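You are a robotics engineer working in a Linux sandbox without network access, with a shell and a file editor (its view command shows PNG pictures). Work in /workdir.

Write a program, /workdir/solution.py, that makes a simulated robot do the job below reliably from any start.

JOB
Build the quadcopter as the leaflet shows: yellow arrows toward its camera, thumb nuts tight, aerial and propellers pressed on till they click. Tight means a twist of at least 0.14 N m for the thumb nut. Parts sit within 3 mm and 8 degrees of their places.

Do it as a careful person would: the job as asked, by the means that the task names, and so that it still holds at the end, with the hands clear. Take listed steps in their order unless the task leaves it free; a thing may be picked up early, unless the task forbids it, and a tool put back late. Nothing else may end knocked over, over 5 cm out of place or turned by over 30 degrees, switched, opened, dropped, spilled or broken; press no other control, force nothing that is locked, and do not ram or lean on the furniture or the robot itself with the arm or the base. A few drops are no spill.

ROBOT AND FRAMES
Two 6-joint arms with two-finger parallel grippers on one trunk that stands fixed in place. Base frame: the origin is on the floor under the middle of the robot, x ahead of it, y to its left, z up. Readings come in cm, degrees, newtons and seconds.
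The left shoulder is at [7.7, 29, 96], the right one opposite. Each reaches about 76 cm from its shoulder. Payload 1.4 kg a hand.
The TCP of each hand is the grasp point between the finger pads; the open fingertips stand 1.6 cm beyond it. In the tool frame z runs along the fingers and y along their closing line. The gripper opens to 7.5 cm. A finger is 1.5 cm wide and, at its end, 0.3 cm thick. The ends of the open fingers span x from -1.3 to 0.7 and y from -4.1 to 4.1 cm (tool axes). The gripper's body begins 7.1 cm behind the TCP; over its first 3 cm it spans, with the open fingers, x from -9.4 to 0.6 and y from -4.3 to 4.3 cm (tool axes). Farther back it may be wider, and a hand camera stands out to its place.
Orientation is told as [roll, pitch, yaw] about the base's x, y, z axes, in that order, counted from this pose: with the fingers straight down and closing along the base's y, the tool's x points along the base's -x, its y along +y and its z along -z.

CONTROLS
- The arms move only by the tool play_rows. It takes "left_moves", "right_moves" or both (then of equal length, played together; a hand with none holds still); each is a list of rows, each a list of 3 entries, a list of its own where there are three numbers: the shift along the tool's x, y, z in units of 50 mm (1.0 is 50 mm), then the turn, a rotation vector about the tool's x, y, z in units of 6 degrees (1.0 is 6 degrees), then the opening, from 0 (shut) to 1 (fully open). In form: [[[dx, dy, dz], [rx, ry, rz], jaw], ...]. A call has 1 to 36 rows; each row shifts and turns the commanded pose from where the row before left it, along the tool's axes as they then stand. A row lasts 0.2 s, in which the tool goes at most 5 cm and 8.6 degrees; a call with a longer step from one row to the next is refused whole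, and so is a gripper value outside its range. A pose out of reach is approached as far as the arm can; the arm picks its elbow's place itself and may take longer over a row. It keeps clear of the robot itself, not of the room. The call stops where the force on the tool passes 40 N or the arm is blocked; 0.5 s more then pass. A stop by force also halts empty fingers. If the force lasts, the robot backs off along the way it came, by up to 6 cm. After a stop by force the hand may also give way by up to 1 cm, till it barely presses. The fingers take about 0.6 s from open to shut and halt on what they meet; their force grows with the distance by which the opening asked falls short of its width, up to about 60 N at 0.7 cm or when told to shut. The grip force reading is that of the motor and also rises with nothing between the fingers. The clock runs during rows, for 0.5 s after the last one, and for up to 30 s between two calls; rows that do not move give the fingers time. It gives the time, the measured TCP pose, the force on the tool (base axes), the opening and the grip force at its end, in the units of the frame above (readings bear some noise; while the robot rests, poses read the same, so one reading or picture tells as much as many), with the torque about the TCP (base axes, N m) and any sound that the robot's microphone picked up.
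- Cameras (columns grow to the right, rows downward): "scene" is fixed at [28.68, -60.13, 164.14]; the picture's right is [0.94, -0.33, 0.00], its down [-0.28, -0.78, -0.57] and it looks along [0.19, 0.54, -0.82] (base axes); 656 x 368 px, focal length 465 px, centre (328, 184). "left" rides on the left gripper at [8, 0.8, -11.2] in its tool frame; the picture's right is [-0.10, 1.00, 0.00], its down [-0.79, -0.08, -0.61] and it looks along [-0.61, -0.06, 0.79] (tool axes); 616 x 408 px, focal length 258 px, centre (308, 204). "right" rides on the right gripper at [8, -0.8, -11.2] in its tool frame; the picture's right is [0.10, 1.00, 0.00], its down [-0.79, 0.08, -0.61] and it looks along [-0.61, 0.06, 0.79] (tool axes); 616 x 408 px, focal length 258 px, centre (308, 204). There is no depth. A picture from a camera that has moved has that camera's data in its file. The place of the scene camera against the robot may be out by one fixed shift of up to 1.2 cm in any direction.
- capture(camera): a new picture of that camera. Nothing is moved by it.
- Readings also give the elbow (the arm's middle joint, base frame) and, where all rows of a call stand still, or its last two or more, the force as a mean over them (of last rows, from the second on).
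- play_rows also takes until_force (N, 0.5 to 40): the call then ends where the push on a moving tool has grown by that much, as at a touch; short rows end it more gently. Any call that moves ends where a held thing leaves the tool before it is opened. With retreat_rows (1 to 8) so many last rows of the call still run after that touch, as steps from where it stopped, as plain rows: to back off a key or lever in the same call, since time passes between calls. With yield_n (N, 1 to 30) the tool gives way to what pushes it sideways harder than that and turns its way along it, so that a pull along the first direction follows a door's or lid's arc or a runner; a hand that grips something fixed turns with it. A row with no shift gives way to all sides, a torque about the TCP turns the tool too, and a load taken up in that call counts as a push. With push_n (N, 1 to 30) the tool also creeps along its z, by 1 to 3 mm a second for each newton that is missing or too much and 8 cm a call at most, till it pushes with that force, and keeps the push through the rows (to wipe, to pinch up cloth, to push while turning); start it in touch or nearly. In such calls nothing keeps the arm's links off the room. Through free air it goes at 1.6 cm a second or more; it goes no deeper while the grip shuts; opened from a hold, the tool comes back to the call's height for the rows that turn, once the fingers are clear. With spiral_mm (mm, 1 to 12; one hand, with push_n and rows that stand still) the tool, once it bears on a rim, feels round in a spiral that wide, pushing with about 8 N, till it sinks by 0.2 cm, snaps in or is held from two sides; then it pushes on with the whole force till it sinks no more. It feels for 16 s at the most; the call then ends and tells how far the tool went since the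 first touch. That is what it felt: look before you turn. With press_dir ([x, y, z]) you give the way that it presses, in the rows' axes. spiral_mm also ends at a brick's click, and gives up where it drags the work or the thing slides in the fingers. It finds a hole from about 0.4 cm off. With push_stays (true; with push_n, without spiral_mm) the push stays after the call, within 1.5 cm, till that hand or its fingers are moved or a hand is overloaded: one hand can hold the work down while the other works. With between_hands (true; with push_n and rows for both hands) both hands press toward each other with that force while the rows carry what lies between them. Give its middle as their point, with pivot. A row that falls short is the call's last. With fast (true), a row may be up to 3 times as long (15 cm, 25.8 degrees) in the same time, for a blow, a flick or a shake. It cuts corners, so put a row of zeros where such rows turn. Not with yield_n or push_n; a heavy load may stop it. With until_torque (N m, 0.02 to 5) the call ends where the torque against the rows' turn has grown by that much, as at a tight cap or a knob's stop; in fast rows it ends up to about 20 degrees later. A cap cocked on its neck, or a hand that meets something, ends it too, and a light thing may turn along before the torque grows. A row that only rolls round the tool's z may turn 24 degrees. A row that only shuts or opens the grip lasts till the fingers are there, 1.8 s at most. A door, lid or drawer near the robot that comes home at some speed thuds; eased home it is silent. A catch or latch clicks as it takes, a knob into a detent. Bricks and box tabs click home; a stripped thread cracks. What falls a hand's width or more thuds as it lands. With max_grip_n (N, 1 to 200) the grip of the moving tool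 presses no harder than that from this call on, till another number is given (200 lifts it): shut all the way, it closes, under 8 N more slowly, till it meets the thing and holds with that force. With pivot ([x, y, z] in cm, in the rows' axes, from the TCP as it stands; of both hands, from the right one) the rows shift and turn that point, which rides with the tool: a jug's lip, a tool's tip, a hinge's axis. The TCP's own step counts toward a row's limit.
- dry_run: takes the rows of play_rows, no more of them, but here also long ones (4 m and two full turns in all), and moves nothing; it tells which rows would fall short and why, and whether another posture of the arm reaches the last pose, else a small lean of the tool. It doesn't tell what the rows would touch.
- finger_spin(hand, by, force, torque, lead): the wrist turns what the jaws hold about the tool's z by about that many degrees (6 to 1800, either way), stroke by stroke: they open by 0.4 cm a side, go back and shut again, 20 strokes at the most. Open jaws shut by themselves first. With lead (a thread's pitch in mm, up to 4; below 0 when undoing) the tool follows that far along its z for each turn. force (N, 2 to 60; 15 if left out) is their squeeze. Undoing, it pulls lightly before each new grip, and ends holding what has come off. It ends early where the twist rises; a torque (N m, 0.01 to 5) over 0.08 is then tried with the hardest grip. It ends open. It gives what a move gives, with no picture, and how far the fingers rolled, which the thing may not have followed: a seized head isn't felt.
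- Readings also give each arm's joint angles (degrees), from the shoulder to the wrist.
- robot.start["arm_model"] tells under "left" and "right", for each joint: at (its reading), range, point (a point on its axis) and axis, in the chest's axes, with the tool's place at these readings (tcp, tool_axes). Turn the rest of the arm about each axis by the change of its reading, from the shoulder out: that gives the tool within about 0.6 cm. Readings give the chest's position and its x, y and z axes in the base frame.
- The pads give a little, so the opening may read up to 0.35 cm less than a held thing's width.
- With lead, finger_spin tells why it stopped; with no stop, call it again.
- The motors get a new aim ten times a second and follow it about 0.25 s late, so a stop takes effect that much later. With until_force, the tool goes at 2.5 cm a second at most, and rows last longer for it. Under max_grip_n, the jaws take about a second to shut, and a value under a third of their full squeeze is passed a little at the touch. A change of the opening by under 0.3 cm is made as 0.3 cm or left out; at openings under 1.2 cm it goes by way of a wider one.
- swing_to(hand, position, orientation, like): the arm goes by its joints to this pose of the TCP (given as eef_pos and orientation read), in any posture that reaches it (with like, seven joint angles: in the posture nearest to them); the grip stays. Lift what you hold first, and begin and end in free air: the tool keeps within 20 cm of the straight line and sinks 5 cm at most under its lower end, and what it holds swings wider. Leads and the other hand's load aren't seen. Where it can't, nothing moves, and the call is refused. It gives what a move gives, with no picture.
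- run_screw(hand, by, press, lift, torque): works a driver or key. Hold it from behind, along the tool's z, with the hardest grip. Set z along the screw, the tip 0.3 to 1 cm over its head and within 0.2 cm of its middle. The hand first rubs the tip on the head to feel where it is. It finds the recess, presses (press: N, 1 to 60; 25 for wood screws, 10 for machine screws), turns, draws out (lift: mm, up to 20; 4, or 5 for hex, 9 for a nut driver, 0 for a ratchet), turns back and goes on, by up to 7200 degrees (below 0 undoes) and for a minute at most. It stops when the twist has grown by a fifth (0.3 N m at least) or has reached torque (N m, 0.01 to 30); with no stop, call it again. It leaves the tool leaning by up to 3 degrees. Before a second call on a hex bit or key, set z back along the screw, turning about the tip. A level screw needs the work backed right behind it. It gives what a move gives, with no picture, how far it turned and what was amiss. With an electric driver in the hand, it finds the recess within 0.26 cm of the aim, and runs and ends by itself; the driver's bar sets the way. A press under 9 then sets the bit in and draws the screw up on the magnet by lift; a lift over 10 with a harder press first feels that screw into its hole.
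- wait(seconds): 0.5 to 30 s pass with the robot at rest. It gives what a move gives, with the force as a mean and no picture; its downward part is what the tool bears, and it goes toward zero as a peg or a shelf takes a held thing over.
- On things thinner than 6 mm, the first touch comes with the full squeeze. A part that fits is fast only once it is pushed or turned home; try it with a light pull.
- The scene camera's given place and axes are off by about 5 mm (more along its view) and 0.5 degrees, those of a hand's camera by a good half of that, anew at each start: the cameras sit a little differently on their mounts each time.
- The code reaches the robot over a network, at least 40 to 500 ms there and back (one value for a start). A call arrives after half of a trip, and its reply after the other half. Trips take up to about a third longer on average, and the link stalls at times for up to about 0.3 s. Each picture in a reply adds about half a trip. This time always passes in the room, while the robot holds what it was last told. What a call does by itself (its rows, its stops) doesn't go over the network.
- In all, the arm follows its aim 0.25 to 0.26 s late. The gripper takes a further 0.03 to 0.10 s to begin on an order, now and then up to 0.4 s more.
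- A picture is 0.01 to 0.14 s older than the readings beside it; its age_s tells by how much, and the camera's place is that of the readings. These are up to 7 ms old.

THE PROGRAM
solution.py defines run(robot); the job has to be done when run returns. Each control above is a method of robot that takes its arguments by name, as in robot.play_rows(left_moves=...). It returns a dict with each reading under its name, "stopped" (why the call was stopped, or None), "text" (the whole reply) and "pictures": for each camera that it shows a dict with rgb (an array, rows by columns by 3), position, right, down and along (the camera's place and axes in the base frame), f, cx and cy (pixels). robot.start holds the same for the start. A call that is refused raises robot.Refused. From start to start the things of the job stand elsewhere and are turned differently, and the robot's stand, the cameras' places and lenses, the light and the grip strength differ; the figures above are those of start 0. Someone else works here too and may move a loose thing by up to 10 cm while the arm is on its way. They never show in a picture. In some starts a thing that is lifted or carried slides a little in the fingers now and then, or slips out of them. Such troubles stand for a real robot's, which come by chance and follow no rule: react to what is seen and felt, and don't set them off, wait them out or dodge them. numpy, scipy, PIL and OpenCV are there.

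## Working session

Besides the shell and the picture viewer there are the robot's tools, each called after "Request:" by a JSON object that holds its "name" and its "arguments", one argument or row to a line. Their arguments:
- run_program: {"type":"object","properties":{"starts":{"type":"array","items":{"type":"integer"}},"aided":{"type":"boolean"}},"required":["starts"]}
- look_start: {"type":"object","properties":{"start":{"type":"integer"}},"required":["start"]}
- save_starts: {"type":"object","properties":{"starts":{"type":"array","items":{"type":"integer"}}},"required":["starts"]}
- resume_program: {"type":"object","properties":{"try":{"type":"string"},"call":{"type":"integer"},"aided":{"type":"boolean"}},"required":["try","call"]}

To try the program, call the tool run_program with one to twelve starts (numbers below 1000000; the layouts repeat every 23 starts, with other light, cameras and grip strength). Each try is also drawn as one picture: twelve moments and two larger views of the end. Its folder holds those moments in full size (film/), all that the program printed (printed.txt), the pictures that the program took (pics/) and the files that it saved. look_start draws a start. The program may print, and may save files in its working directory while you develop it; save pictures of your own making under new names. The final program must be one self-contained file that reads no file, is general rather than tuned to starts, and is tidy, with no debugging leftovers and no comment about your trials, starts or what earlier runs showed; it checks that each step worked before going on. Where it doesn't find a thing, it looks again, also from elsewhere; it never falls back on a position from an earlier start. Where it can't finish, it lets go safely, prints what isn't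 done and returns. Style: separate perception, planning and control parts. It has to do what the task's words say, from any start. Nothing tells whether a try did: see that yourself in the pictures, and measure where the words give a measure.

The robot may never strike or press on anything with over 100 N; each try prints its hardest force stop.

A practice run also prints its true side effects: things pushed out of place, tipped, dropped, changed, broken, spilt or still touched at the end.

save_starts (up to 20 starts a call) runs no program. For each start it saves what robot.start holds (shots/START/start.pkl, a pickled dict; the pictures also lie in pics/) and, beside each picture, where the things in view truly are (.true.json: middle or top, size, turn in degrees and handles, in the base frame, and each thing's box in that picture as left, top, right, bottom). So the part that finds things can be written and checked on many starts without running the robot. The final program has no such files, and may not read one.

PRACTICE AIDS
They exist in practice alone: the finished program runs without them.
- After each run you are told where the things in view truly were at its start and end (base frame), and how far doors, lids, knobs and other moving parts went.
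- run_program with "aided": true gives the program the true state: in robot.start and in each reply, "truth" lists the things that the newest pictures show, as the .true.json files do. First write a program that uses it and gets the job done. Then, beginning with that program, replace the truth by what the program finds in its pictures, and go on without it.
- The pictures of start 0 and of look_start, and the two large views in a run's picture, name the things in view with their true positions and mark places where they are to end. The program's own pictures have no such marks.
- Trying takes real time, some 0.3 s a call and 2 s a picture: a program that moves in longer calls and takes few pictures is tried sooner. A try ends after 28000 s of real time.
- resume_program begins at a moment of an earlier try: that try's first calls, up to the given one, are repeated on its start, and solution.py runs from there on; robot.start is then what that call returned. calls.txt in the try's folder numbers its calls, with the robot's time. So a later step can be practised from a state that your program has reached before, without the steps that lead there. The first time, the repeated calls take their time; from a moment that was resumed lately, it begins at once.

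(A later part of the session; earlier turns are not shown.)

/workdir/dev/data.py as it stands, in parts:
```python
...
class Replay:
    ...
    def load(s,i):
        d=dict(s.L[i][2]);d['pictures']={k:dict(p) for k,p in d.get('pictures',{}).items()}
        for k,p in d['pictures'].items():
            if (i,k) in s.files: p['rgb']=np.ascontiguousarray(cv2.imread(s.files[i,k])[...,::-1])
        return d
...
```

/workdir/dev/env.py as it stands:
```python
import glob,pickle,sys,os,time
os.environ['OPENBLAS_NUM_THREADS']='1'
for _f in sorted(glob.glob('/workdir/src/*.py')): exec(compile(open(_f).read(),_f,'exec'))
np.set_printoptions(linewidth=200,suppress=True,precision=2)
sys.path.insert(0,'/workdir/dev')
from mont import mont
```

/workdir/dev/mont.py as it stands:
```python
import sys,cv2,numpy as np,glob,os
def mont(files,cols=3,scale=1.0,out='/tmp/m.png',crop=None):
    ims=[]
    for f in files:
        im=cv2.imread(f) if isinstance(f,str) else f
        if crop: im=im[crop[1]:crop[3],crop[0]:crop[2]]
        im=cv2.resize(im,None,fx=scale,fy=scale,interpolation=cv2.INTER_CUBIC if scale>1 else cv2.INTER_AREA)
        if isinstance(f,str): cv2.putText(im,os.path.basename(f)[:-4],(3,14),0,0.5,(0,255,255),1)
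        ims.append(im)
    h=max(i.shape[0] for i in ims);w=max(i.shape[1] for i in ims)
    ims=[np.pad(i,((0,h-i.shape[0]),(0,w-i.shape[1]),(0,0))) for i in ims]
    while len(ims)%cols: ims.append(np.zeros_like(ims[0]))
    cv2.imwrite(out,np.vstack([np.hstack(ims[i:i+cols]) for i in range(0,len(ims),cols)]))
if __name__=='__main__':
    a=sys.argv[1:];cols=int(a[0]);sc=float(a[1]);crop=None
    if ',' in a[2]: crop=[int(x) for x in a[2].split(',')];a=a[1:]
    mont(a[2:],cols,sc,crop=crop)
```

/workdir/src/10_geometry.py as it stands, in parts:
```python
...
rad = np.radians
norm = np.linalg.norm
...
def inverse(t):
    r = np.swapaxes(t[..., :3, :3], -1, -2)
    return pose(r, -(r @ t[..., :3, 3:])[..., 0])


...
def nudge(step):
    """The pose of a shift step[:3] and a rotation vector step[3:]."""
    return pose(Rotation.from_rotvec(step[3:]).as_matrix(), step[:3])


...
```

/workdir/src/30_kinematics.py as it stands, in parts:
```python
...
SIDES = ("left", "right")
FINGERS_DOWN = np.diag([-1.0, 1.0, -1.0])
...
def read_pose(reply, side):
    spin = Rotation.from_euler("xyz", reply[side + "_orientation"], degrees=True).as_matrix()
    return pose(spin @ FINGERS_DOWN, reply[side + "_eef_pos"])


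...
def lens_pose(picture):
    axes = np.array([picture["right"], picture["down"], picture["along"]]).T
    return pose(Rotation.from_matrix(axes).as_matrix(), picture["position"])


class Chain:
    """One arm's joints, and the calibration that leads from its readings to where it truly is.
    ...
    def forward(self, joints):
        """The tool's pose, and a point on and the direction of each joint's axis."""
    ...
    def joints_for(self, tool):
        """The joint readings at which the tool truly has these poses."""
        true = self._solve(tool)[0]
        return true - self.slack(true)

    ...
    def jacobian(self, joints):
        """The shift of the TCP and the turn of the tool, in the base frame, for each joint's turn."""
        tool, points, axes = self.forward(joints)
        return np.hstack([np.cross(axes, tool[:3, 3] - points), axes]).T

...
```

```bash
cd /workdir; cut -c1-170 runs/011_start2/trace.txt | head -120
```

```text
  48.1 #36 MOVE blue motor arm left (40.0,33.6,77.3) L50 b-77 -> (60.2,-7.5,77.2) L50 b-44 rear left blue motor arm cost 3.3
  82.1 #37     travel left True [ 0.8  0.3  1.6  0.3 -0.3 -0.4] other (59.7,-31.7,92.8) L31 b-27
  82.1 #38     refit blue motor arm 0.35 [-1.3 -0.4  0.3 -0.3  0.1  0.1]
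  84.3 #39       glide [ -2.   -0.7 -23.1  -0.6   0.5   0.5] miss [-2.1 -0.1 -1.9 -0.   0.3  0. ] F [0.2 0.5 1. ] 
  84.3 #40     refit blue motor arm 0.24 [ 0.2 -0.7 -0.3 -0.1 -0.6  0. ]
  86.0 #41       glide [ 2.2 -0.6 -6.3 -0.1 -1.  -0. ] miss [-1.8 -1.7 -2.4 -0.2  0.5 -0.3] F [-0.7  0.3  0.5] 
  87.2 #42       glide [ 1.8  1.7  2.4  0.2 -0.5  0.3] miss [ 1.4  0.4  0.1  0.1 -0.1  0.1] F [ 0.3  1.1 -0.5] 
  88.3 #43       glide [-1.4 -0.4 -0.1 -0.1  0.1 -0.1] miss [-0.9 -0.6  0.4 -0.2 -0.  -0.2] F [ 0.9  0.9 -0.5] 
  91.0 #45       glide [ 0.  0. 30.  0. -0.  0.] miss [ 2.1  0.6 -0.4 -0.1 -0.   0. ] F [-0.4 -0.6 -1.9] 
  91.0 #46   taken True w 1.51/1.56 [ 2.6  1.4 -2.8 -1.7  3.4  1.1]
  96.0 #47     travel left True [-3.1  0.1  0.4  0.5  0.8 -0.4] other (52.6,-21.0,84.0) L37 b-12
  97.3 #48       glide [  3.1  -0.1 -10.4  -0.5  -0.8   0.4] miss [-2.9  1.7 -2.6  0.4  0.7 -0. ] F [-0.9  0.5 -0.5] 
  97.3 #50     measure [0.34] [-3.7 -0.7 -0.9  2.2  1.5 -2.8] fix [-0.3 -0.2  1.9 -0.1  0.1  0.1] [ 0.3 -0.9 -0.   0.3  0.2  0.3]
  99.4 #51       glide [ 1.   1.1 -6.8  0.8 -4.3  0.2] miss [-0.9  2.3 -2.   0.   0.7  0.3] F [ 9.7 -5.6 -3. ] 
  99.4 #53     measure [0.33] [ 0.   0.1 -0.1  0.   0.  -0.3] fix [ 1.2  1.8  2.2 -0.1  0.1 -0.1] [ 0.4 -0.9 -0.   0.3  0.1  0.2]
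 101.3 #54       glide [-0.2 -4.4  1.4  0.2 -1.  -0.5] miss [-1.6  1.6 -3.1  0.1  0.5  0. ] F [-1.1 -0.4 -0.3] 
 102.5 #55       glide [ 1.6 -1.6  3.1 -0.1 -0.5 -0. ] miss [-1.8  1.4 -3.1  0.3  0.4  0.1] F [-0.9  0.9 -0.4] 
 103.9 #56       glide [ 1.8 -1.4  3.1 -0.3 -0.4 -0.1] miss [ 0.1 -0.8  0.5 -0.1 -0.1 -0.2] F [ 3.1 -0.9  0.5] 
 105.2 #57       glide [-0.1  0.8 -3.5  0.1  0.1  0.2] miss [ 1.8  0.7  3.3 -0.2 -0.3  0.3] F [-0.3  0.3  0.9] 
 106.8 #58       glide [-1.8 -0.7 -6.3  0.2  0.3 -0.3] miss [ 0.8 -1.1  2.2 -0.  -0.2 -0.1] F [0.2 0.  0.6] 
 108.1 #59       glide [-0.8  1.1 -5.2  0.   0.2  0.1] miss [ 1.7  0.2  3.9  0.  -0.2  0.4] F [0.3 0.8 0.6] 
 108.1 #61     measure [0.31] [-0.3 -0.1  0.3  0.   0.1  0.2] fix [-0.   0.5  1.3  0.1 -0.1  0. ] [ 0.3 -0.5 -0.4  0.4  0.1  0.1]
 110.3 #62       glide [ 0.  0.  9.  0.  0. -0.] miss [-1.5  0.5 -2.6  0.4  0.5 -0.1] F [-6.   4.3 -0.3] 
 111.4 #63       glide [ 0.6  0.6 -0.7 -0.3 -0.1  0. ] miss [ 1.  -0.5  2.5 -0.1 -0.1  0. ] F [-1.4  0.8 -0.6] 
 111.4 #65     measure [0.33] [ 0.1  0.  -0.3  0.2 -0.1 -0. ] fix [ 0.1 -0.5  1.9 -0.2 -0.1  0.1] [ 0.4 -0.6 -0.2  0.3  0.1  0.2]
 113.4 #66       glide [-0.3  1.3 -4.2  0.1  0.2 -0.1] miss [ 0.4  0.  -0.2 -0.1 -0.3  0.2] F [-0.2  0.3  0.6] 
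 114.9 #67       glide [-0.4 -0.  -2.8  0.1  0.3 -0.2] miss [-0.1  0.9 -0.   0.2  0.2  0.1] F [ 5.6 -4.8 -1.4] 
 116.2 #68       glide [ 0.1 -0.9 -3.  -0.2 -0.2 -0.1] miss [-0.9 -2.  -0.1  0.   0.2 -0.1] F [-2.9  1.3  1.2] 
 117.6 #69       glide [ 0.9  2.  -2.9 -0.  -0.2  0.1] miss [ 0.  -0.1  0.5  0.2 -0.1  0.2] F [ 0.6 -0.9 -0.4] 
 117.6 #71     measure [0.31] [ 0.1  0.   0.  -0.2  0.2  0.1] fix [ 0.1  0.1  1.9 -0.  -0.1  0. ] [ 0.4 -0.5 -0.1  0.3  0.1  0.1]
 117.6 #71   engaged True
 120.2 #72       glide [ -0.5  -0.4 -11.8  -0.4  -0.   -0.3] miss [ 0.5 -0.3  2.3  0.  -0.1  0.1] F [ 0.3  0.2 -0.1] 
 122.0 #73       glide [ -0.5   0.3 -12.   -0.    0.1  -0.1] miss [ 0.4 -0.2  2.  -0.  -0.1  0. ] F [-0.6  0.1  0.4] 
 123.7 #74       glide [ -0.4   0.2 -12.    0.    0.1  -0. ] miss [-0.3 -0.6  2.   0.  -0.1  0. ] F [-0.7  1.6 -0.1] 
 125.1 #75       glide [ 0.3  0.6 -5.  -0.   0.1 -0. ] miss [0.8 0.  1.1 0.1 0.1 0.1] F [-3.2  1.3  0.8] 
 126.4 #76       glide [-0.8 -0.  -4.9 -0.1 -0.1 -0.1] miss [-0.8 -0.8  0.7  0.3  0.1 -0.2] F [-2.3  0.9 -0.2] 
 127.6 #77       glide [ 0.8  0.8 -2.9 -0.3 -0.1  0.2] miss [ 1.  -0.1  2.2 -0.1 -0.1 -0.1] F [ 6.3 -3.9 -1.2] 
 127.6 #77   lowered True [ 1.  -0.   1.1 -0.1 -0.1 -0.1]
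 130.8 #79       glide [ 0.  0. 30.  0.  0. -0.] miss [ 2.1 -0.9  4.6 -0.3 -0.5 -0.1] F [ 5.5 -4.5 -1.5] 
 130.8 #81     measure [0.29] [-0.6 -0.4 -0.3 -0.6  0.4 -0.2] fix [ 0.6 -0.2  2.2 -0.2 -0.1 -0. ] [ 0.4 -0.5 -0.5  0.3  0.1  0.1]
 130.8 #81 FITTED rear left blue motor arm True [ 0.4 -0.4  0.9 -0.7  0.2 -0.2]
 130.8 #81 MOVE blue motor arm left (55.2,31.5,77.7) L19 b84 -> (39.5,7.9,77.2) L12 b-116 spot cost 7.0
 137.9 #82     travel left True [ 0.5 -0.5  6.2 -0.3 -0.4 -0.2] other (43.9,-40.1,95.7) L15 b0
 137.9 #83     refit blue motor arm 0.42 [-1.1  2.6  0.1  0.2  0.2  0.3]
 140.0 #84       glide [ -1.2   3.  -28.2   0.5   0.6   0.5] miss [ 4.9 -0.6 10.1  0.  -1.  -0.1] F [-3.4  0.7  2.1] 
 140.0 #85     refit blue motor arm 0.40 [-0.1  0.2 -0.5  0.1 -0.1  0. ]
 142.0 #86       glide [ -5.    0.8 -18.7   0.1   0.9   0.1] miss [ 1.   0.9 -3.1 -0.1 -0.1 -0.2] F [-1.8 -0.3 -0.4] 
 143.2 #87       glide [-1.  -0.9  3.1  0.1  0.1  0.2] miss [-0.7  0.1 -0.4  0.3  0.2 -0.2] F [ 0.6  0.8 -0.1] 
 145.9 #89       glide [ 0.  0. 30.  0. -0.  0.] miss [ 1.4 -0.6 -0.1 -0.  -0.1 -0. ] F [-0.2 -0.1 -1.3] 
 145.9 #90   taken True w 1.51/1.56 [ 1.3  0.5 -1.2  0.2  0.4 -0. ]
 157.1 #92     travel left True [ 0.3  2.8  0.9  0.3 -0.3  0.1] other (43.9,-40.1,95.7) L15 b0
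 158.9 #93       glide [ -0.3  -2.8 -25.9  -0.3   0.3  -0.1] miss [ 0.2  0.7 -1.2  0.  -0.2  0.2] F [ 3.9 -1.7 -1.7] 
 160.1 #94       glide [-0.2 -0.7 -3.  -0.   0.2 -0.2] miss [-0.2  0.5  1.   0.1 -0.   0.1] F [-1.7  2.6  2.1] 
 163.0 #96       glide [ 0.  0. 30. -0.  0. -0.] miss [ 1.1  0.   2.1 -0.  -0.3  0.1] F [ 0.2  0.  -1.3] 
 163.0 #97     refit blue motor arm 0.43 [ 0.7  0.5  0.8  0.8 -0.5  0.2]
 163.0 #97 MOVE blue motor arm right (37.8,4.5,77.0) L54 b64 -> (59.9,2.5,77.8) L45 b46 rear right blue motor arm cost 3.2
 168.8 #98     travel right True [ 0.2 -1.2  0.7 -0.1  0.  -0. ] other (44.1,40.0,95.7) L14 b-1
 168.8 #99     refit blue motor arm 0.39 [0.3 2.3 0.6 0.1 0.5 0.1]
 170.7 #100       glide [  0.2   3.5 -22.1   0.2   0.5   0.1] miss [-0.3  1.6  1.3  0.3 -0.1  0.4] F [-1.6 -0.4  1.9] 
 170.7 #101     refit blue motor arm 0.36 [-0.  -0.7  0.4 -0.3 -0.1  0.1]
 172.5 #102       glide [ 0.2 -2.3 -8.9 -0.6 -0.  -0.3] miss [ 0.5 -1.3 -0.8 -0.  -0.1  0. ] F [-0.7  1.   1.1] 
 173.7 #103       glide [-0.5  1.3  0.8  0.   0.1 -0. ] miss [ 1.9 -0.6 -0.  -0.   0.  -0.3] F [-3.2 -0.3  0.8] 
 174.8 #104       glide [-1.9  0.6  0.   0.  -0.   0.3] miss [-2.7 -1.8 -1.7 -0.3  0.2  0.1] F [ 1.6  0.3 -1.5] 
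 177.6 #106       glide [ 0.  0. 30. -0.  0.  0.] miss [-2.9 -3.6 -6.  -0.6  0.7 -0. ] F [ 0.4  0.6 -1.3] 
 177.6 #107   taken True w 1.51/1.56 [-3.6  0.   2.1 -0.3 -0.5  0.6]
 181.1 #108     travel right True [-3.1 -1.7 -3.4 -0.5  0.7  0.2] other (50.9,14.1,84.0) L35 b19
 182.5 #109       glide [ 3.1  1.7 -6.6  0.5 -0.7 -0.2] miss [-5.5 -2.3 -7.4 -0.9  1.3 -0. ] F [-1.6 -0.6 -0.6] 
 182.5 #111     measure [0.25] [-0.4  0.1  0.9  0.6 -0.2 -0.1] fix [-1.6 -0.7  0.5 -0.2 -0.2 -0.1] [1.4 0.1 1.  0.  0.2 0. ]
 184.5 #112       glide [ 5.2  1.8  1.9  1.2 -1.   0.4] miss [-1.9 -0.1 -3.2 -0.2  0.4 -0.2] F [-2.1 -0.8 -0.8] 
 184.5 #114     measure [0.24] [-0.1 -0.1  0.1  0.  -0.   0.2] fix [-1.4 -0.6  0.4 -0.2 -0.2 -0.2] [ 1.3  0.9  1.1  0.1  0.3 -0.1]
 186.5 #115       glide [ 2.2 -0.5  1.1  0.3 -0.5  0.2] miss [-1.4 -0.3 -2.7 -0.2  0.2  0.2] F [ 2.7  1.1 -0.4] 
 187.7 #116       glide [ 1.4  0.3  2.7  0.2 -0.2 -0.2] miss [-1.6 -0.5 -2.3 -0.1  0.4 -0.3] F [ 1.4  1.2 -0.8] 
 188.8 #117       glide [ 1.6  0.5  2.3  0.1 -0.4  0.3] miss [ 0.7  0.8  2.9  0.1  0.  -0. ] F [-2.3 -0.6 -0.2] 
 190.3 #118       glide [-0.7 -0.8 -5.9 -0.1 -0.   0. ] miss [-0.2 -0.1 -2.   0.  -0.  -0.1] F [-6.4 -3.9  0.1] 
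 191.5 #119       glide [ 0.2  0.1 -1.  -0.   0.   0.1] miss [-0.2 -0.1  0.   0.1 -0.1  0. ] F [-0.1  0.2 -0.4] 
 192.9 #120       glide [ 0.2  0.1 -3.  -0.1  0.1 -0. ] miss [-0.4  0.3  0.7 -0.  -0.1  0. ] F [-1.5 -1.1  0.6] 
 192.9 #122     measure [0.26] [ 0.   0.  -0.2 -0.3 -0.2 -0.2] fix [-1.5 -0.7  0.3 -0.1 -0.2 -0.1] [1.3 0.6 1.1 0.1 0.3 0.1]
 192.9 #122   engaged True
 195.5 #123       glide [  0.4  -0.  -12.1  -0.2   0.1  -0.3] miss [-0.5  0.6 -1.1  0.1  0.   0.1] F [-2.4 -1.9  0.4] 
 197.3 #124       glide [  0.5  -0.6 -12.   -0.1  -0.   -0.1] miss [ 0.7 -1.1  0.4  0.2 -0.  -0.1] F [ 5.3  4.  -0.8] 
 199.1 #125       glide [ -0.7   1.1 -12.1  -0.2   0.    0.1] miss [ 0.5 -0.3 -0.5  0.1 -0.1  0. ] F [ 8.4  4.4 -0.8] 
 200.4 #126       glide [-0.5  0.3 -4.2 -0.1  0.1 -0. ] miss [-0.3  1.1  2.4  0.2 -0.2  0.1] F [-1.1 -0.1  0.8] 
 200.4 #126   lowered True [-0.2  1.1  1.4  0.2 -0.2  0.1]
 203.3 #128       glide [ 0.  0. 30.  0.  0. -0.] miss [ 1.7  0.1  1.9  0.3 -0.5 -0.1] F [-6.7 -3.8  0. ] 
 203.3 #130     measure [0.36] [ 0.5 -1.4 -0.3  0.1  0.1 -0.2] fix [-1.5 -0.8  0.4 -0.1 -0.2 -0.1] [ 1.7  0.2  1.  -0.1  0.2  0. ]
 203.3 #130 FITTED rear right blue motor arm True [ 0.3 -0.4  1.1  0.3 -0.1 -0.1]
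 203.3 #130 MOVE orange motor arm left (49.0,38.9,77.5) L35 b84 -> (49.9,2.6,77.4) L35 b-44 front right orange motor arm cost 1.9
 208.5 #131     travel left True [ 1.7 -0.6  3.5 -0.2 -0.3 -0.5] other (44.1,-40.1,95.9) L15 b0
 208.5 #132     refit orange motor arm 0.35 [-1.5  1.5  0.3  0.1  0.6  0. ]
 210.7 #133       glide [ -3.1   2.1 -25.2   0.3   0.9   0.5] miss [ 2.1 -0.7  0.7 -0.  -0.5 -0. ] F [ 2.6 -0.4 -0.1] 
 210.7 #134     refit orange motor arm 0.33 [-0.2 -0.3  0.4 -0.   0.3 -0.1]
 212.4 #135       glide [-2.3  0.4 -8.3  0.   0.8 -0.1] miss [ 0.9 -1.1 -0.3  0.2 -0.1 -0.1] F [2.2 0.6 0.9] 
 213.6 #136       glide [-0.9  1.1  0.3 -0.2  0.1  0.1] miss [ 0.4  0.3  0.8 -0.3  0.   0.1] F [-1.4  0.7 -0.5] 
 216.4 #138       glide [ 0.  0. 30.  0.  0.  0.] miss [ 1.7 -0.7 -0.2 -0.  -0.2 -0.1] F [-3.4  0.7 -1. ] 
 216.4 #139   taken True w 1.51/1.56 [ 0.4  0.8  0.2 -0.3 -0.3 -0.2]
 222.4 #140     travel left True [-0.8  3.8  1.3  0.2  0.4  0.4] other (53.7,-12.5,83.7) L32 b4
 223.8 #141       glide [  0.8  -3.8 -11.3  -0.2  -0.4  -0.4] miss [-0.8  3.4 -2.2  0.4  0.4  0.3] F [ 4.5 -2.  -0.8] 
 223.8 #143     measure [0.28] [-0.1 -0.5  0.3  0.3 -0.   0.2] fix [ 0.2  1.7  0.2 -0.4  0.1 -0.3] [ 0.1 -1.4 -0.2  0.2  0.1  0.1]
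 226.1 #144       glide [-0.3 -4.3 -4.8 -0.4 -0.5 -0.4] miss [ 0.8  2.2 -0.5  0.1  0.5  0.3] F [ 3.3 -3.   0.9] 
 226.1 #146     measure [0.28] [-0.  -0.   0.1 -0.   0.   0.1] fix [-0.3  0.3  0.1 -0.2 -0.  -0.1] [ 0.1 -1.3 -0.1  0.2  0.1  0.2]
 228.2 #147       glide [-0.1 -0.9 -1.8 -0.  -0.3 -0.1] miss [-1.7  0.3 -2.3  0.   0.1  0. ] F [-0.3 -0.2 -0.3] 
 229.3 #148       glide [ 1.7 -0.3  2.3 -0.  -0.1 -0. ] miss [-0.3  0.5  0.3 -0.1  0.   0. ] F [-2.2  0.6 -1.4] 
 230.5 #149       glide [ 0.3 -0.5 -0.3  0.1 -0.  -0. ] miss [-0.6 -0.4 -0.  -0.1  0.   0. ] F [-0.7 -0.2  1.4] 
 231.9 #150       glide [ 0.6  0.4 -3.   0.1 -0.  -0. ] miss [ 0.9  0.4 -0.3 -0.1 -0.1  0.1] F [-1.1 -0.8  0.1] 
 233.3 #151       glide [-0.9 -0.4 -2.7  0.1  0.1 -0.1] miss [ 0.6 -1.   2.1 -0.3 -0.2  0. ] F [2.  0.1 1.6] 
 234.7 #152       glide [-0.6  1.  -5.1  0.3  0.2 -0. ] miss [ 1.4  0.1  4.8 -0.3 -0.2  0.1] F [-0.7 -0.4  4. ] 
 234.7 #154     measure [0.28] [-0.1 -0.  -0.3 -0.1 -0.2  0.1] fix [-0.7 -0.2 -0.1 -0.3  0.  -0.1] [ 0.3 -1.2 -0.2  0.3  0.1  0.2]
 237.0 #155       glide [ 0.  0.  9. -0.  0. -0.] miss [-1.8  0.9 -3.3  0.4  0.6 -0. ] F [-0.3 -0.3 -0.9] 
 238.2 #156       glide [ 0.6 -0.5 -0.2 -0.1 -0.2 -0. ] miss [-1.2  0.3 -1.7  0.1  0.2  0. ] F [ 0.3 -0.3  0.5] 
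 238.2 #158     measure [0.29] [ 0.1  0.1  0.2 -0.1  0.1 -0. ] fix [-0.1  0.7  0.1 -0.2  0.  -0.1] [ 0.3 -1.1 -0.3  0.3  0.   0.2]
 240.2 #159       glide [ 0.8 -1.1  0.3 -0.2 -0.3 -0. ] miss [ 0.5 -0.4  0.4 -0.2 -0.1  0.1] F [-0.2 -0.1 -0.3] 
 241.3 #160       glide [-0.5  0.4 -0.4  0.2  0.1 -0.1] miss [-0.4 -0.1  0.4  0.   0.2 -0. ] F [-1.7  0.2 -0.7] 
 242.7 #161       glide [ 0.4  0.1 -3.4 -0.  -0.2  0. ] miss [-0.1 -0.5 -0.3 -0.1  0.1 -0. ] F [0.5 0.6 0.7] 
 244.1 #162       glide [ 0.1  0.5 -2.7  0.1 -0.1  0. ] miss [ 0.4 -0.7  1.9 -0.1  0.1 -0. ] F [0.  0.1 2.7] 
 245.4 #163       glide [-0.4  0.7 -4.9  0.1 -0.1  0. ] miss [ 0.6 -0.4  4.6 -0.1  0.1 -0. ] F [-1.3  0.2  2.7] 
 245.4 #165     measure [0.29] [-0.1  0.2 -0.1 -0.1 -0.1 -0. ] fix [-0.2  0.7 -0.4 -0.2  0.1 -0.1] [ 0.6 -0.9 -0.2  0.3  0.   0.2]
 247.6 #166       glide [ 0.  0.  9. -0.  0. -0.] miss [ 0.   0.2 -1.8  0.2  0.3  0. ] F [ 0.2 -0.2 -1.3] 
 248.7 #167       glide [-0.6 -0.1 -1.3 -0.2 -0.3 -0.1] miss [ 0.9 -0.4  0.1 -0.1 -0.2 -0.3] F [ 1.7 -1.1  0. ] 
 248.7 #169     measure [0.29] [ 0.2 -0.3  0.1  0.3  0.1  0.1] fix [ 0.1  0.5  0.1 -0.2  0.  -0.1] [ 0.5 -1.  -0.3  0.3  0.   0.1]
 250.8 #170       glide [-0.6  0.6 -1.4  0.2 -0.1  0.5] miss [ 0.2 -0.5  0.9 -0.2  0.1 -0.4] F [ 1.4 -0.7 -0.2] 
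```

```bash
cd /workdir; cat > dev/servo.py <<'E'
exec(open('/workdir/dev/env.py').read())
def servo_data(folder):
    L=pickle.load(open(f'{folder}/log.pkl','rb'));st=L[0][2];out=[]
    ch={k:Chain(st,k) for k in SIDES}
    for c in ch.values(): c.calibration[:]=0
    cmd={k:read_pose(st,k) for k in SIDES};last={k:read_pose(st,k) for k in SIDES}
    for i,(n,kw,d) in enumerate(L[1:],1):
        if n!='play_rows' or 'refused' in d: continue
        for k in SIDES:
            rows=kw.get(k+'_moves');T=read_pose(d,k)
            if rows:
                cs=[cmd[k]]
                for r in rows: cs.append(cs[-1]@nudge(np.r_[np.array(r[0])*5,np.array(r[1])*rad(6)]))
                cmd[k]=cs[-1];q=ch[k].joints_for(np.array(cs));qr=ch[k].joints_for(T);q0=ch[k].joints_for(last[k])
                _,pts,ax=ch[k].forward(qr)
                out.append(dict(i=i,side=k,n=len(rows),q=np.degrees(q),read=np.degrees(qr),before=np.degrees(q0),T=T,cmd=cmd[k],F=d[k+'_ft_force'],M=d[k+'_moment'],J=ch[k].jacobian(qr),w=d[k+'_width']))
            last[k]=T
    return out
E
cat > /tmp/s1.py <<'E'
exec(open('/workdir/dev/servo.py').read())
W,H=420,300
img=np.full((H*4,W*4,3),255,np.uint8)
for r,s in enumerate([0,1,2,4]):
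    D=[o for o in servo_data(f'runs/011_start{s}') if o['i']>36 and o['side']=='left' and o['n']<9 and o['n']>1]
    for j in range(4):
        o0=np.array([j*W,r*H]);c=o0+[W//2,H//2]
        cv2.rectangle(img,tuple(o0),tuple(o0+[W,H]),(0,0,0));cv2.line(img,(o0[0],c[1]),(o0[0]+W,c[1]),(200,200,200));cv2.line(img,(c[0],o0[1]),(c[0],o0[1]+H),(200,200,200))
        for v in(-1,-.5,.5,1):cv2.line(img,(o0[0],int(c[1]-v*110)),(o0[0]+W,int(c[1]-v*110)),(230,230,230))
        for o in D:
            mv=o['read'][j]-o['before'][j];lag=o['q'][-1][j]-o['read'][j]
            rr=norm(o['T'][:2,3]-[6,30]);t=np.clip((o['read'][1]-10)/70,0,1)
            cv2.circle(img,(int(c[0]+np.arcsinh(mv*4)*55),int(c[1]-lag*110)),3,(int(255*(1-t)),0,int(255*t)),-1)
        cv2.putText(img,f's{s} j{j}',tuple(o0+[5,15]),0,.5,(0,0,0))
cv2.imwrite('/tmp/m.png',img)
E
python3 /tmp/s1.py
```

```text
(no output)
```

View /tmp/m.png

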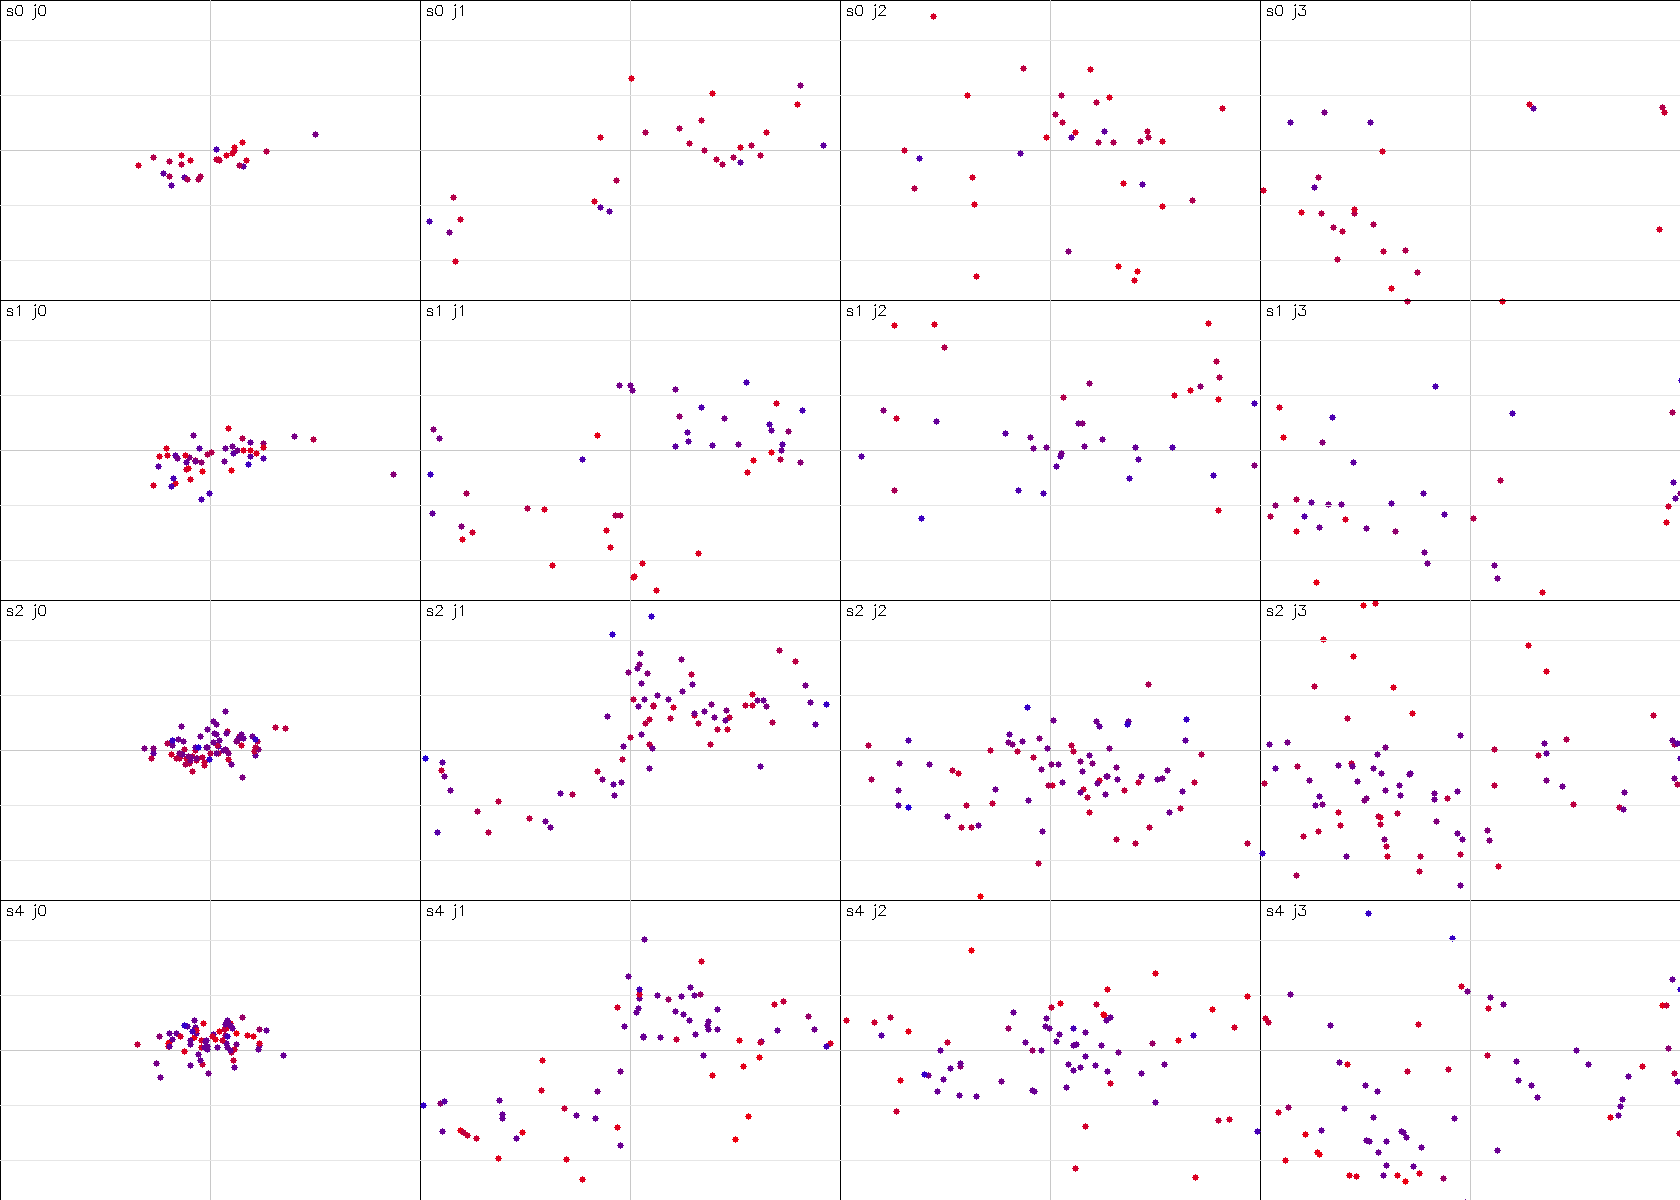

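```bash
cd /workdir; cat > /tmp/s2.py <<'E'
exec(open('/workdir/dev/servo.py').read())
D=[o for o in servo_data(f'runs/011_start2') if 36<o['i']<80 and o['side']=='left']
for o in D:
    tau=o['J'].T@np.r_[np.array(o['F'])/100,o['M']]
    print(o['i'],'n%2d'%o['n'],'dcmd',o['q'][-1]-o['q'][0],'dread',o['read']-o['before'],'lag',o['q'][-1]-o['read'],'tau',tau)
E
python3 /tmp/s2.py | sed 's/  */ /g'
```

```text
37 n12 dcmd [-30.88 -13.97 58.55 -20.37 -43.5 3.63] dread [-30.93 -13.93 57.83 -19.65 -43.69 2.86] lag [-0.07 0.2 0.22 -0.34 -0.17 0.43] tau [ 0.19 0.06 0.14 0.08 -0.02 0. ]
39 n 5 dcmd [-0.27 3.65 1.32 -4.1 -0.42 0.06] dread [-0.3 3.61 1.45 -4.26 -0.29 0.28] lag [-0.04 0.23 0.09 -0.17 -0.3 0.21] tau [-0.15 -0.36 -0.27 -0.03 -0.02 -0.01]
41 n 3 dcmd [ 0.21 0.93 0.66 -2.19 -0.37 -0.51] dread [ 0.23 1.32 0.49 -1.93 -0.37 -0.32] lag [-0.05 -0.15 0.26 -0.43 -0.3 0.01] tau [-0.13 -0.03 0.16 0.15 0.07 0.05]
42 n 2 dcmd [-0.2 -0.65 -0.32 -0.11 -0.02 0.4 ] dread [-0.11 -0.4 -0.2 -0.33 -0. 0.43] lag [-0.13 -0.4 0.14 -0.21 -0.32 -0.01] tau [-0.38 0.02 -0.2 -0.16 0.23 -0.01]
43 n 2 dcmd [-0.03 0.01 0.33 0.65 -0.02 -0.3 ] dread [-0.09 -0.08 0.25 0.47 -0.2 -0.59] lag [-0.07 -0.31 0.22 -0.03 -0.15 0.27] tau [-0.29 -0.09 -0.41 -0.29 0.11 -0.06]
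44 n 1 dcmd [0. 0. 0. 0. 0. 0.] dread [ 0.07 -0.09 0.01 -0. -0.01 0.11] lag [-0.15 -0.22 0.21 -0.03 -0.14 0.16] tau [ 0.04 -0.58 -0.59 -0.2 -0.2 -0.06]
45 n 4 dcmd [ 0.21 -4.66 -1.75 5.72 0.07 0.07] dread [ 0.04 -4.13 -1.63 5.76 -0.1 0.03] lag [ 0.03 -0.75 0.09 -0.07 0.03 0.19] tau [ 0.21 0.64 0.49 0.03 0.13 -0.02]
47 n19 dcmd [ 55.49 28.89 -54.94 -38.96 38.72 100.28] dread [ 55.59 28.04 -55.37 -37.46 38.45 100.32] lag [-0.07 0.1 0.52 -1.58 0.3 0.15] tau [ 0.45 0.15 0.3 0.23 -0.19 0.05]
48 n 3 dcmd [-0.08 0.93 0.9 -1.79 0.2 0.19] dread [-0.06 0.74 1.71 -2.59 0.28 0.16] lag [-0.09 0.3 -0.29 -0.79 0.21 0.18] tau [ 0.11 0.46 0.47 0.28 -0.04 -0.02]
51 n 3 dcmd [ 0.75 -2.11 6.2 -7.25 2.45 -2.09] dread [ 0.46 -1.35 6.21 -7.19 2.39 -1.6 ] lag [ 0.2 -0.47 -0.31 -0.85 0.27 -0.3 ] tau [-0.73 0.65 -1.45 -1.17 0.3 -0.06]
54 n 2 dcmd [ 0.38 0.78 -0.13 -0.39 0.34 -0.44] dread [ 0.38 0.07 0.38 -0.64 0.21 -0.51] lag [ 0.2 0.24 -0.82 -0.6 0.4 -0.24] tau [ 0.65 0.27 0.29 0.16 -0.15 0.03]
55 n 2 dcmd [ 0.04 -0.13 -0.27 0.72 0.08 -0.06] dread [ 0.08 0. -0.05 0.12 0.21 -0.08] lag [ 0.17 0.11 -1.03 0. 0.26 -0.22] tau [-0.12 0.4 0.47 0.26 0. 0.01]
56 n 2 dcmd [-0.09 0.03 -0.28 -0.55 -0.41 -0.02] dread [ 0.03 0.09 -0.6 -0.1 -0.18 -0.15] lag [ 0.04 0.05 -0.7 -0.44 0.02 -0.09] tau [-0.66 -0.6 -0.87 -0.49 0.15 -0.1 ]
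57 n 3 dcmd [-0.16 0.42 0.46 -0.56 0.39 0.38] dread [-0.12 0.01 0.19 -0.44 0.31 0.2 ] lag [ 0. 0.46 -0.43 -0.57 0.11 0.09] tau [-0.08 -0.52 -0.26 -0.09 0.02 0.02]
58 n 4 dcmd [ 0.26 0.32 0.1 -0.42 -0.32 -0.33] dread [ 0.14 0.59 -0.33 -0.04 -0.19 -0.19] lag [ 0.12 0.19 -0. -0.95 -0.02 -0.05] tau [-0.1 -0.37 -0.25 -0.09 0.04 0. ]
59 n 3 dcmd [-0.25 0.32 0.1 -0.42 0.22 0.33] dread [-0.06 0.11 0.11 -0.26 0.39 0.19] lag [-0.08 0.4 -0.02 -1.1 -0.2 0.09] tau [-0.52 -0.26 -0.09 0.03 0.1 -0.03]
62 n 3 dcmd [ 0.09 -1.78 -1.18 2.46 0.3 -0.08] dread [ 0.04 -0.76 -0.49 1.88 -0. -0.03] lag [-0.03 -0.62 -0.71 -0.52 0.11 0.04] tau [ 0.11 1.04 1.9 1.2 -0.15 -0. ]
63 n 2 dcmd [-0.19 0.5 0.56 -0.71 -0.36 0.25] dread [-0.15 -0.04 -0.08 -0.26 -0.21 0.12] lag [-0.08 -0.09 -0.07 -0.97 -0.04 0.17] tau [ 0.15 0.57 0.64 0.36 -0.07 0. ]
66 n 2 dcmd [-0.14 0.58 0.11 -0.21 -0.24 -0.38] dread [-0.09 0.2 0.74 -1.05 0. -0.02] lag [-0.12 0.29 -0.71 -0.12 -0.29 -0.19] tau [-0.09 -0.34 -0.16 -0.05 0.02 -0.02]
67 n 3 dcmd [-0.02 0.35 -0.35 0.42 -0.12 -0.03] dread [-0.08 0.4 -0.55 0.8 -0.2 -0.09] lag [-0.06 0.24 -0.51 -0.5 -0.2 -0.13] tau [ 0.34 0.05 -1.18 -0.86 0.04 0.06]
68 n 3 dcmd [ 0.27 0.32 0.34 -0.92 0. 0.34] dread [ 0.22 0.51 -0.16 -0.54 -0.04 0.16] lag [-0.01 0.05 -0.01 -0.87 -0.16 0.05] tau [ 0.42 -0.32 0.34 0.35 -0.13 0.04]
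69 n 3 dcmd [-0.27 0.32 0.1 -0.42 0.24 -0.34] dread [-0.08 0.09 0.45 -0.61 0.36 -0.14] lag [-0.2 0.28 -0.36 -0.68 -0.28 -0.15] tau [ 0.24 0.16 -0.05 -0.05 -0.06 0.04]
72 n 5 dcmd [ 0.03 1.13 0.67 -2.02 -0.35 0.39] dread [-0.02 1.01 0.6 -1.97 -0.28 0.08] lag [-0.14 0.4 -0.29 -0.74 -0.35 0.16] tau [-0.24 0.11 0.07 0.06 0.06 0.01]
73 n 5 dcmd [ 0. 1.15 0.09 -1.24 0. -0.21] dread [-0.02 1.15 0.16 -1.29 -0.12 -0.01] lag [-0.11 0.4 -0.36 -0.68 -0.23 -0.03] tau [ 0.19 -0.16 -0. 0.03 -0.03 -0.03]
74 n 5 dcmd [ 0.11 1.24 -0.01 -1.22 0.01 0.08] dread [ 0.08 1.14 0.2 -1.34 0.07 0.04] lag [-0.09 0.5 -0.57 -0.57 -0.29 0. ] tau [-0.58 0.34 0.47 0.29 0.13 -0.03]
75 n 3 dcmd [-0.1 0.4 -0.28 -0.36 -0. -0.19] dread [-0.11 0.71 -0.63 0.13 -0.08 -0.06] lag [-0.08 0.18 -0.22 -1.06 -0.22 -0.13] tau [ 0.56 0.04 0.59 0.4 -0.19 0.04]
76 n 3 dcmd [ 0.27 0.5 0.2 -0.45 0. 0.26] dread [ 0.15 0.37 0.26 -0.54 0. -0.15] lag [ 0.04 0.31 -0.28 -0.97 -0.21 0.28] tau [ 0.37 0.6 0.8 0.48 -0.09 0.07]
77 n 2 dcmd [-0.27 0.29 -0.04 -0.25 0. 0.08] dread [-0.19 0.22 0.01 -0.61 -0.15 0.1 ] lag [-0.04 0.38 -0.32 -0.61 -0.06 0.25] tau [-0.41 -0.28 -1.33 -0.76 0.27 -0.07]
78 n 1 dcmd [0. 0. 0. 0. 0. 0.] dread [ 0.04 0.17 -0.54 0.17 0.07 0.17] lag [-0.08 0.22 0.22 -0.79 -0.14 0.08] tau [-0.3 0.14 0.48 0.3 0.09 -0.01]
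79 n 5 dcmd [ 0.01 -4.25 -1.02 4.64 0.11 -0.12] dread [-0.07 -3.84 -0.31 3.53 -0.09 -0.09] lag [-0. -0.18 -0.49 0.31 0.06 0.04] tau [ 0.28 0.04 -1.15 -0.83 0.03 -0.02]
```

```bash
cd /workdir; cat > /tmp/s3.py <<'E'
exec(open('/workdir/dev/env.py').read())
L=pickle.load(open('runs/011_start2/log.pkl','rb'))
for i in range(48,62):
    n,kw,d=L[i]
    if n=='play_rows': print(i,d['right_eef_pos'],d['right_orientation'],d['right_joint angles'],'|',d['left_joint angles'])
    else:
        k=kw['camera'];p=d['pictures'][k];c=Chain(L[0][2],k);T=lens_pose(p)@inverse(c.mount);print(i,k,np.round(T[:3,3],3).tolist(),Rotation.from_matrix(T[:3,:3]@FINGERS_DOWN).as_euler('xyz',degrees=True),list(d.keys()) if i==49 else '')
print(L[49][2]['pictures'])
print(L[48][2]['text'])
E
python3 /tmp/s3.py | sed 's/  */ /g'
```

```text
48 [53.19, -21.26, 83.66] [27.4, -32.3, -31.3] [6.3, 29.0, 0.0, 111.4, -1.6, 85.7, 31.2] | [33.6, 62.8, 0.0, 56.6, 5.6, 79.2, -6.7]
49 left [60.229, -9.199, 84.102] [ -1.23 -55.73 -45.31] ['stopped', 'text', 'taken', 'pictures']
50 right [53.125, -21.277, 83.652] [ 27.41 -32.34 -31.4 ] 
51 [53.19, -21.25, 83.66] [27.4, -32.3, -31.3] [6.3, 29.0, 0.0, 111.4, -1.6, 85.7, 31.2] | [34.1, 61.4, 0.0, 62.8, -1.6, 81.6, -8.3]
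52 left [60.161, -8.885, 83.232] [ 4.51 -57.58 -49.46] 
53 right [53.124, -21.276, 83.651] [ 27.4 -32.34 -31.39] 
54 [53.18, -21.26, 83.66] [27.4, -32.3, -31.3] [6.3, 29.0, 0.0, 111.5, -1.6, 85.7, 31.2] | [34.4, 61.5, 0.0, 63.2, -2.3, 81.7, -8.8]
55 [53.18, -21.25, 83.66] [27.4, -32.3, -31.3] [6.3, 29.0, 0.0, 111.5, -1.6, 85.7, 31.2] | [34.5, 61.5, 0.0, 63.1, -2.2, 81.9, -8.9]
56 [53.18, -21.25, 83.66] [27.4, -32.3, -31.3] [6.3, 29.0, 0.0, 111.5, -1.6, 85.7, 31.2] | [34.6, 61.5, 0.0, 62.7, -2.5, 81.8, -9.0]
57 [53.18, -21.25, 83.66] [27.4, -32.3, -31.3] [6.3, 29.0, 0.0, 111.5, -1.6, 85.7, 31.2] | [34.4, 61.6, 0.0, 62.8, -2.7, 82.1, -8.8]
58 [53.18, -21.25, 83.66] [27.4, -32.3, -31.3] [6.3, 29.0, 0.0, 111.5, -1.6, 85.7, 31.2] | [34.6, 62.2, 0.0, 62.4, -2.7, 81.9, -9.0]
59 [53.17, -21.25, 83.66] [27.4, -32.3, -31.3] [6.3, 29.0, 0.0, 111.5, -1.6, 85.7, 31.2] | [34.5, 62.2, 0.0, 62.7, -3.1, 82.2, -8.8]
60 left [60.305, -9.281, 82.913] [ 6.51 -58.26 -51.3 ] 
61 right [53.114, -21.273, 83.65] [ 27.4 -32.34 -31.38] 
{'left': {'position': array([51.26, 1.29, 83.74]), 'right': array([0.76, 0.65, 0.07]), 'down': array([-0.09, 0. , 1. ]), 'along': array([ 0.64, -0.76, 0.06]), 'f': 257.5, 'cx': 308.0, 'cy': 204.0, 'age_s': 0.033}}
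clock: 97.3
left_eef_pos: [60.18, -9.16, 84.06]
left_orientation: [-1.2, -55.8, -45.3]
left_ft_force: [-0.9, 0.5, -0.5]
left_moment: [0.03, 0.0, -0.03]
left_width: 1.51
left_gripper_force: 55.9
left_joint angles: [33.6, 62.8, 0.0, 56.6, 5.6, 79.2, -6.7]
left_elbow: [27.22, 15.91, 108.09]
right_eef_pos: [53.19, -21.26, 83.66]
right_orientation: [27.4, -32.3, -31.3]
right_ft_force: [1.3, 0.2, -0.9]
right_moment: [-0.01, -0.01, 0.0]
right_width: 7.49
right_gripper_force: 0.0
right_joint angles: [6.3, 29.0, 0.0, 111.4, -1.6, 85.7, 31.2]
right_elbow: [20.71, -28.41, 119.09]
left joints allow a turn about the tool's z of: [110.0, -120.0]
chest position: [-0.0, -0.01, 96.0]
chest axes: [[1.0, 0.0, 0.0], [0.0, 1.0, 0.0], [0.0, 0.0, 1.0]]
```

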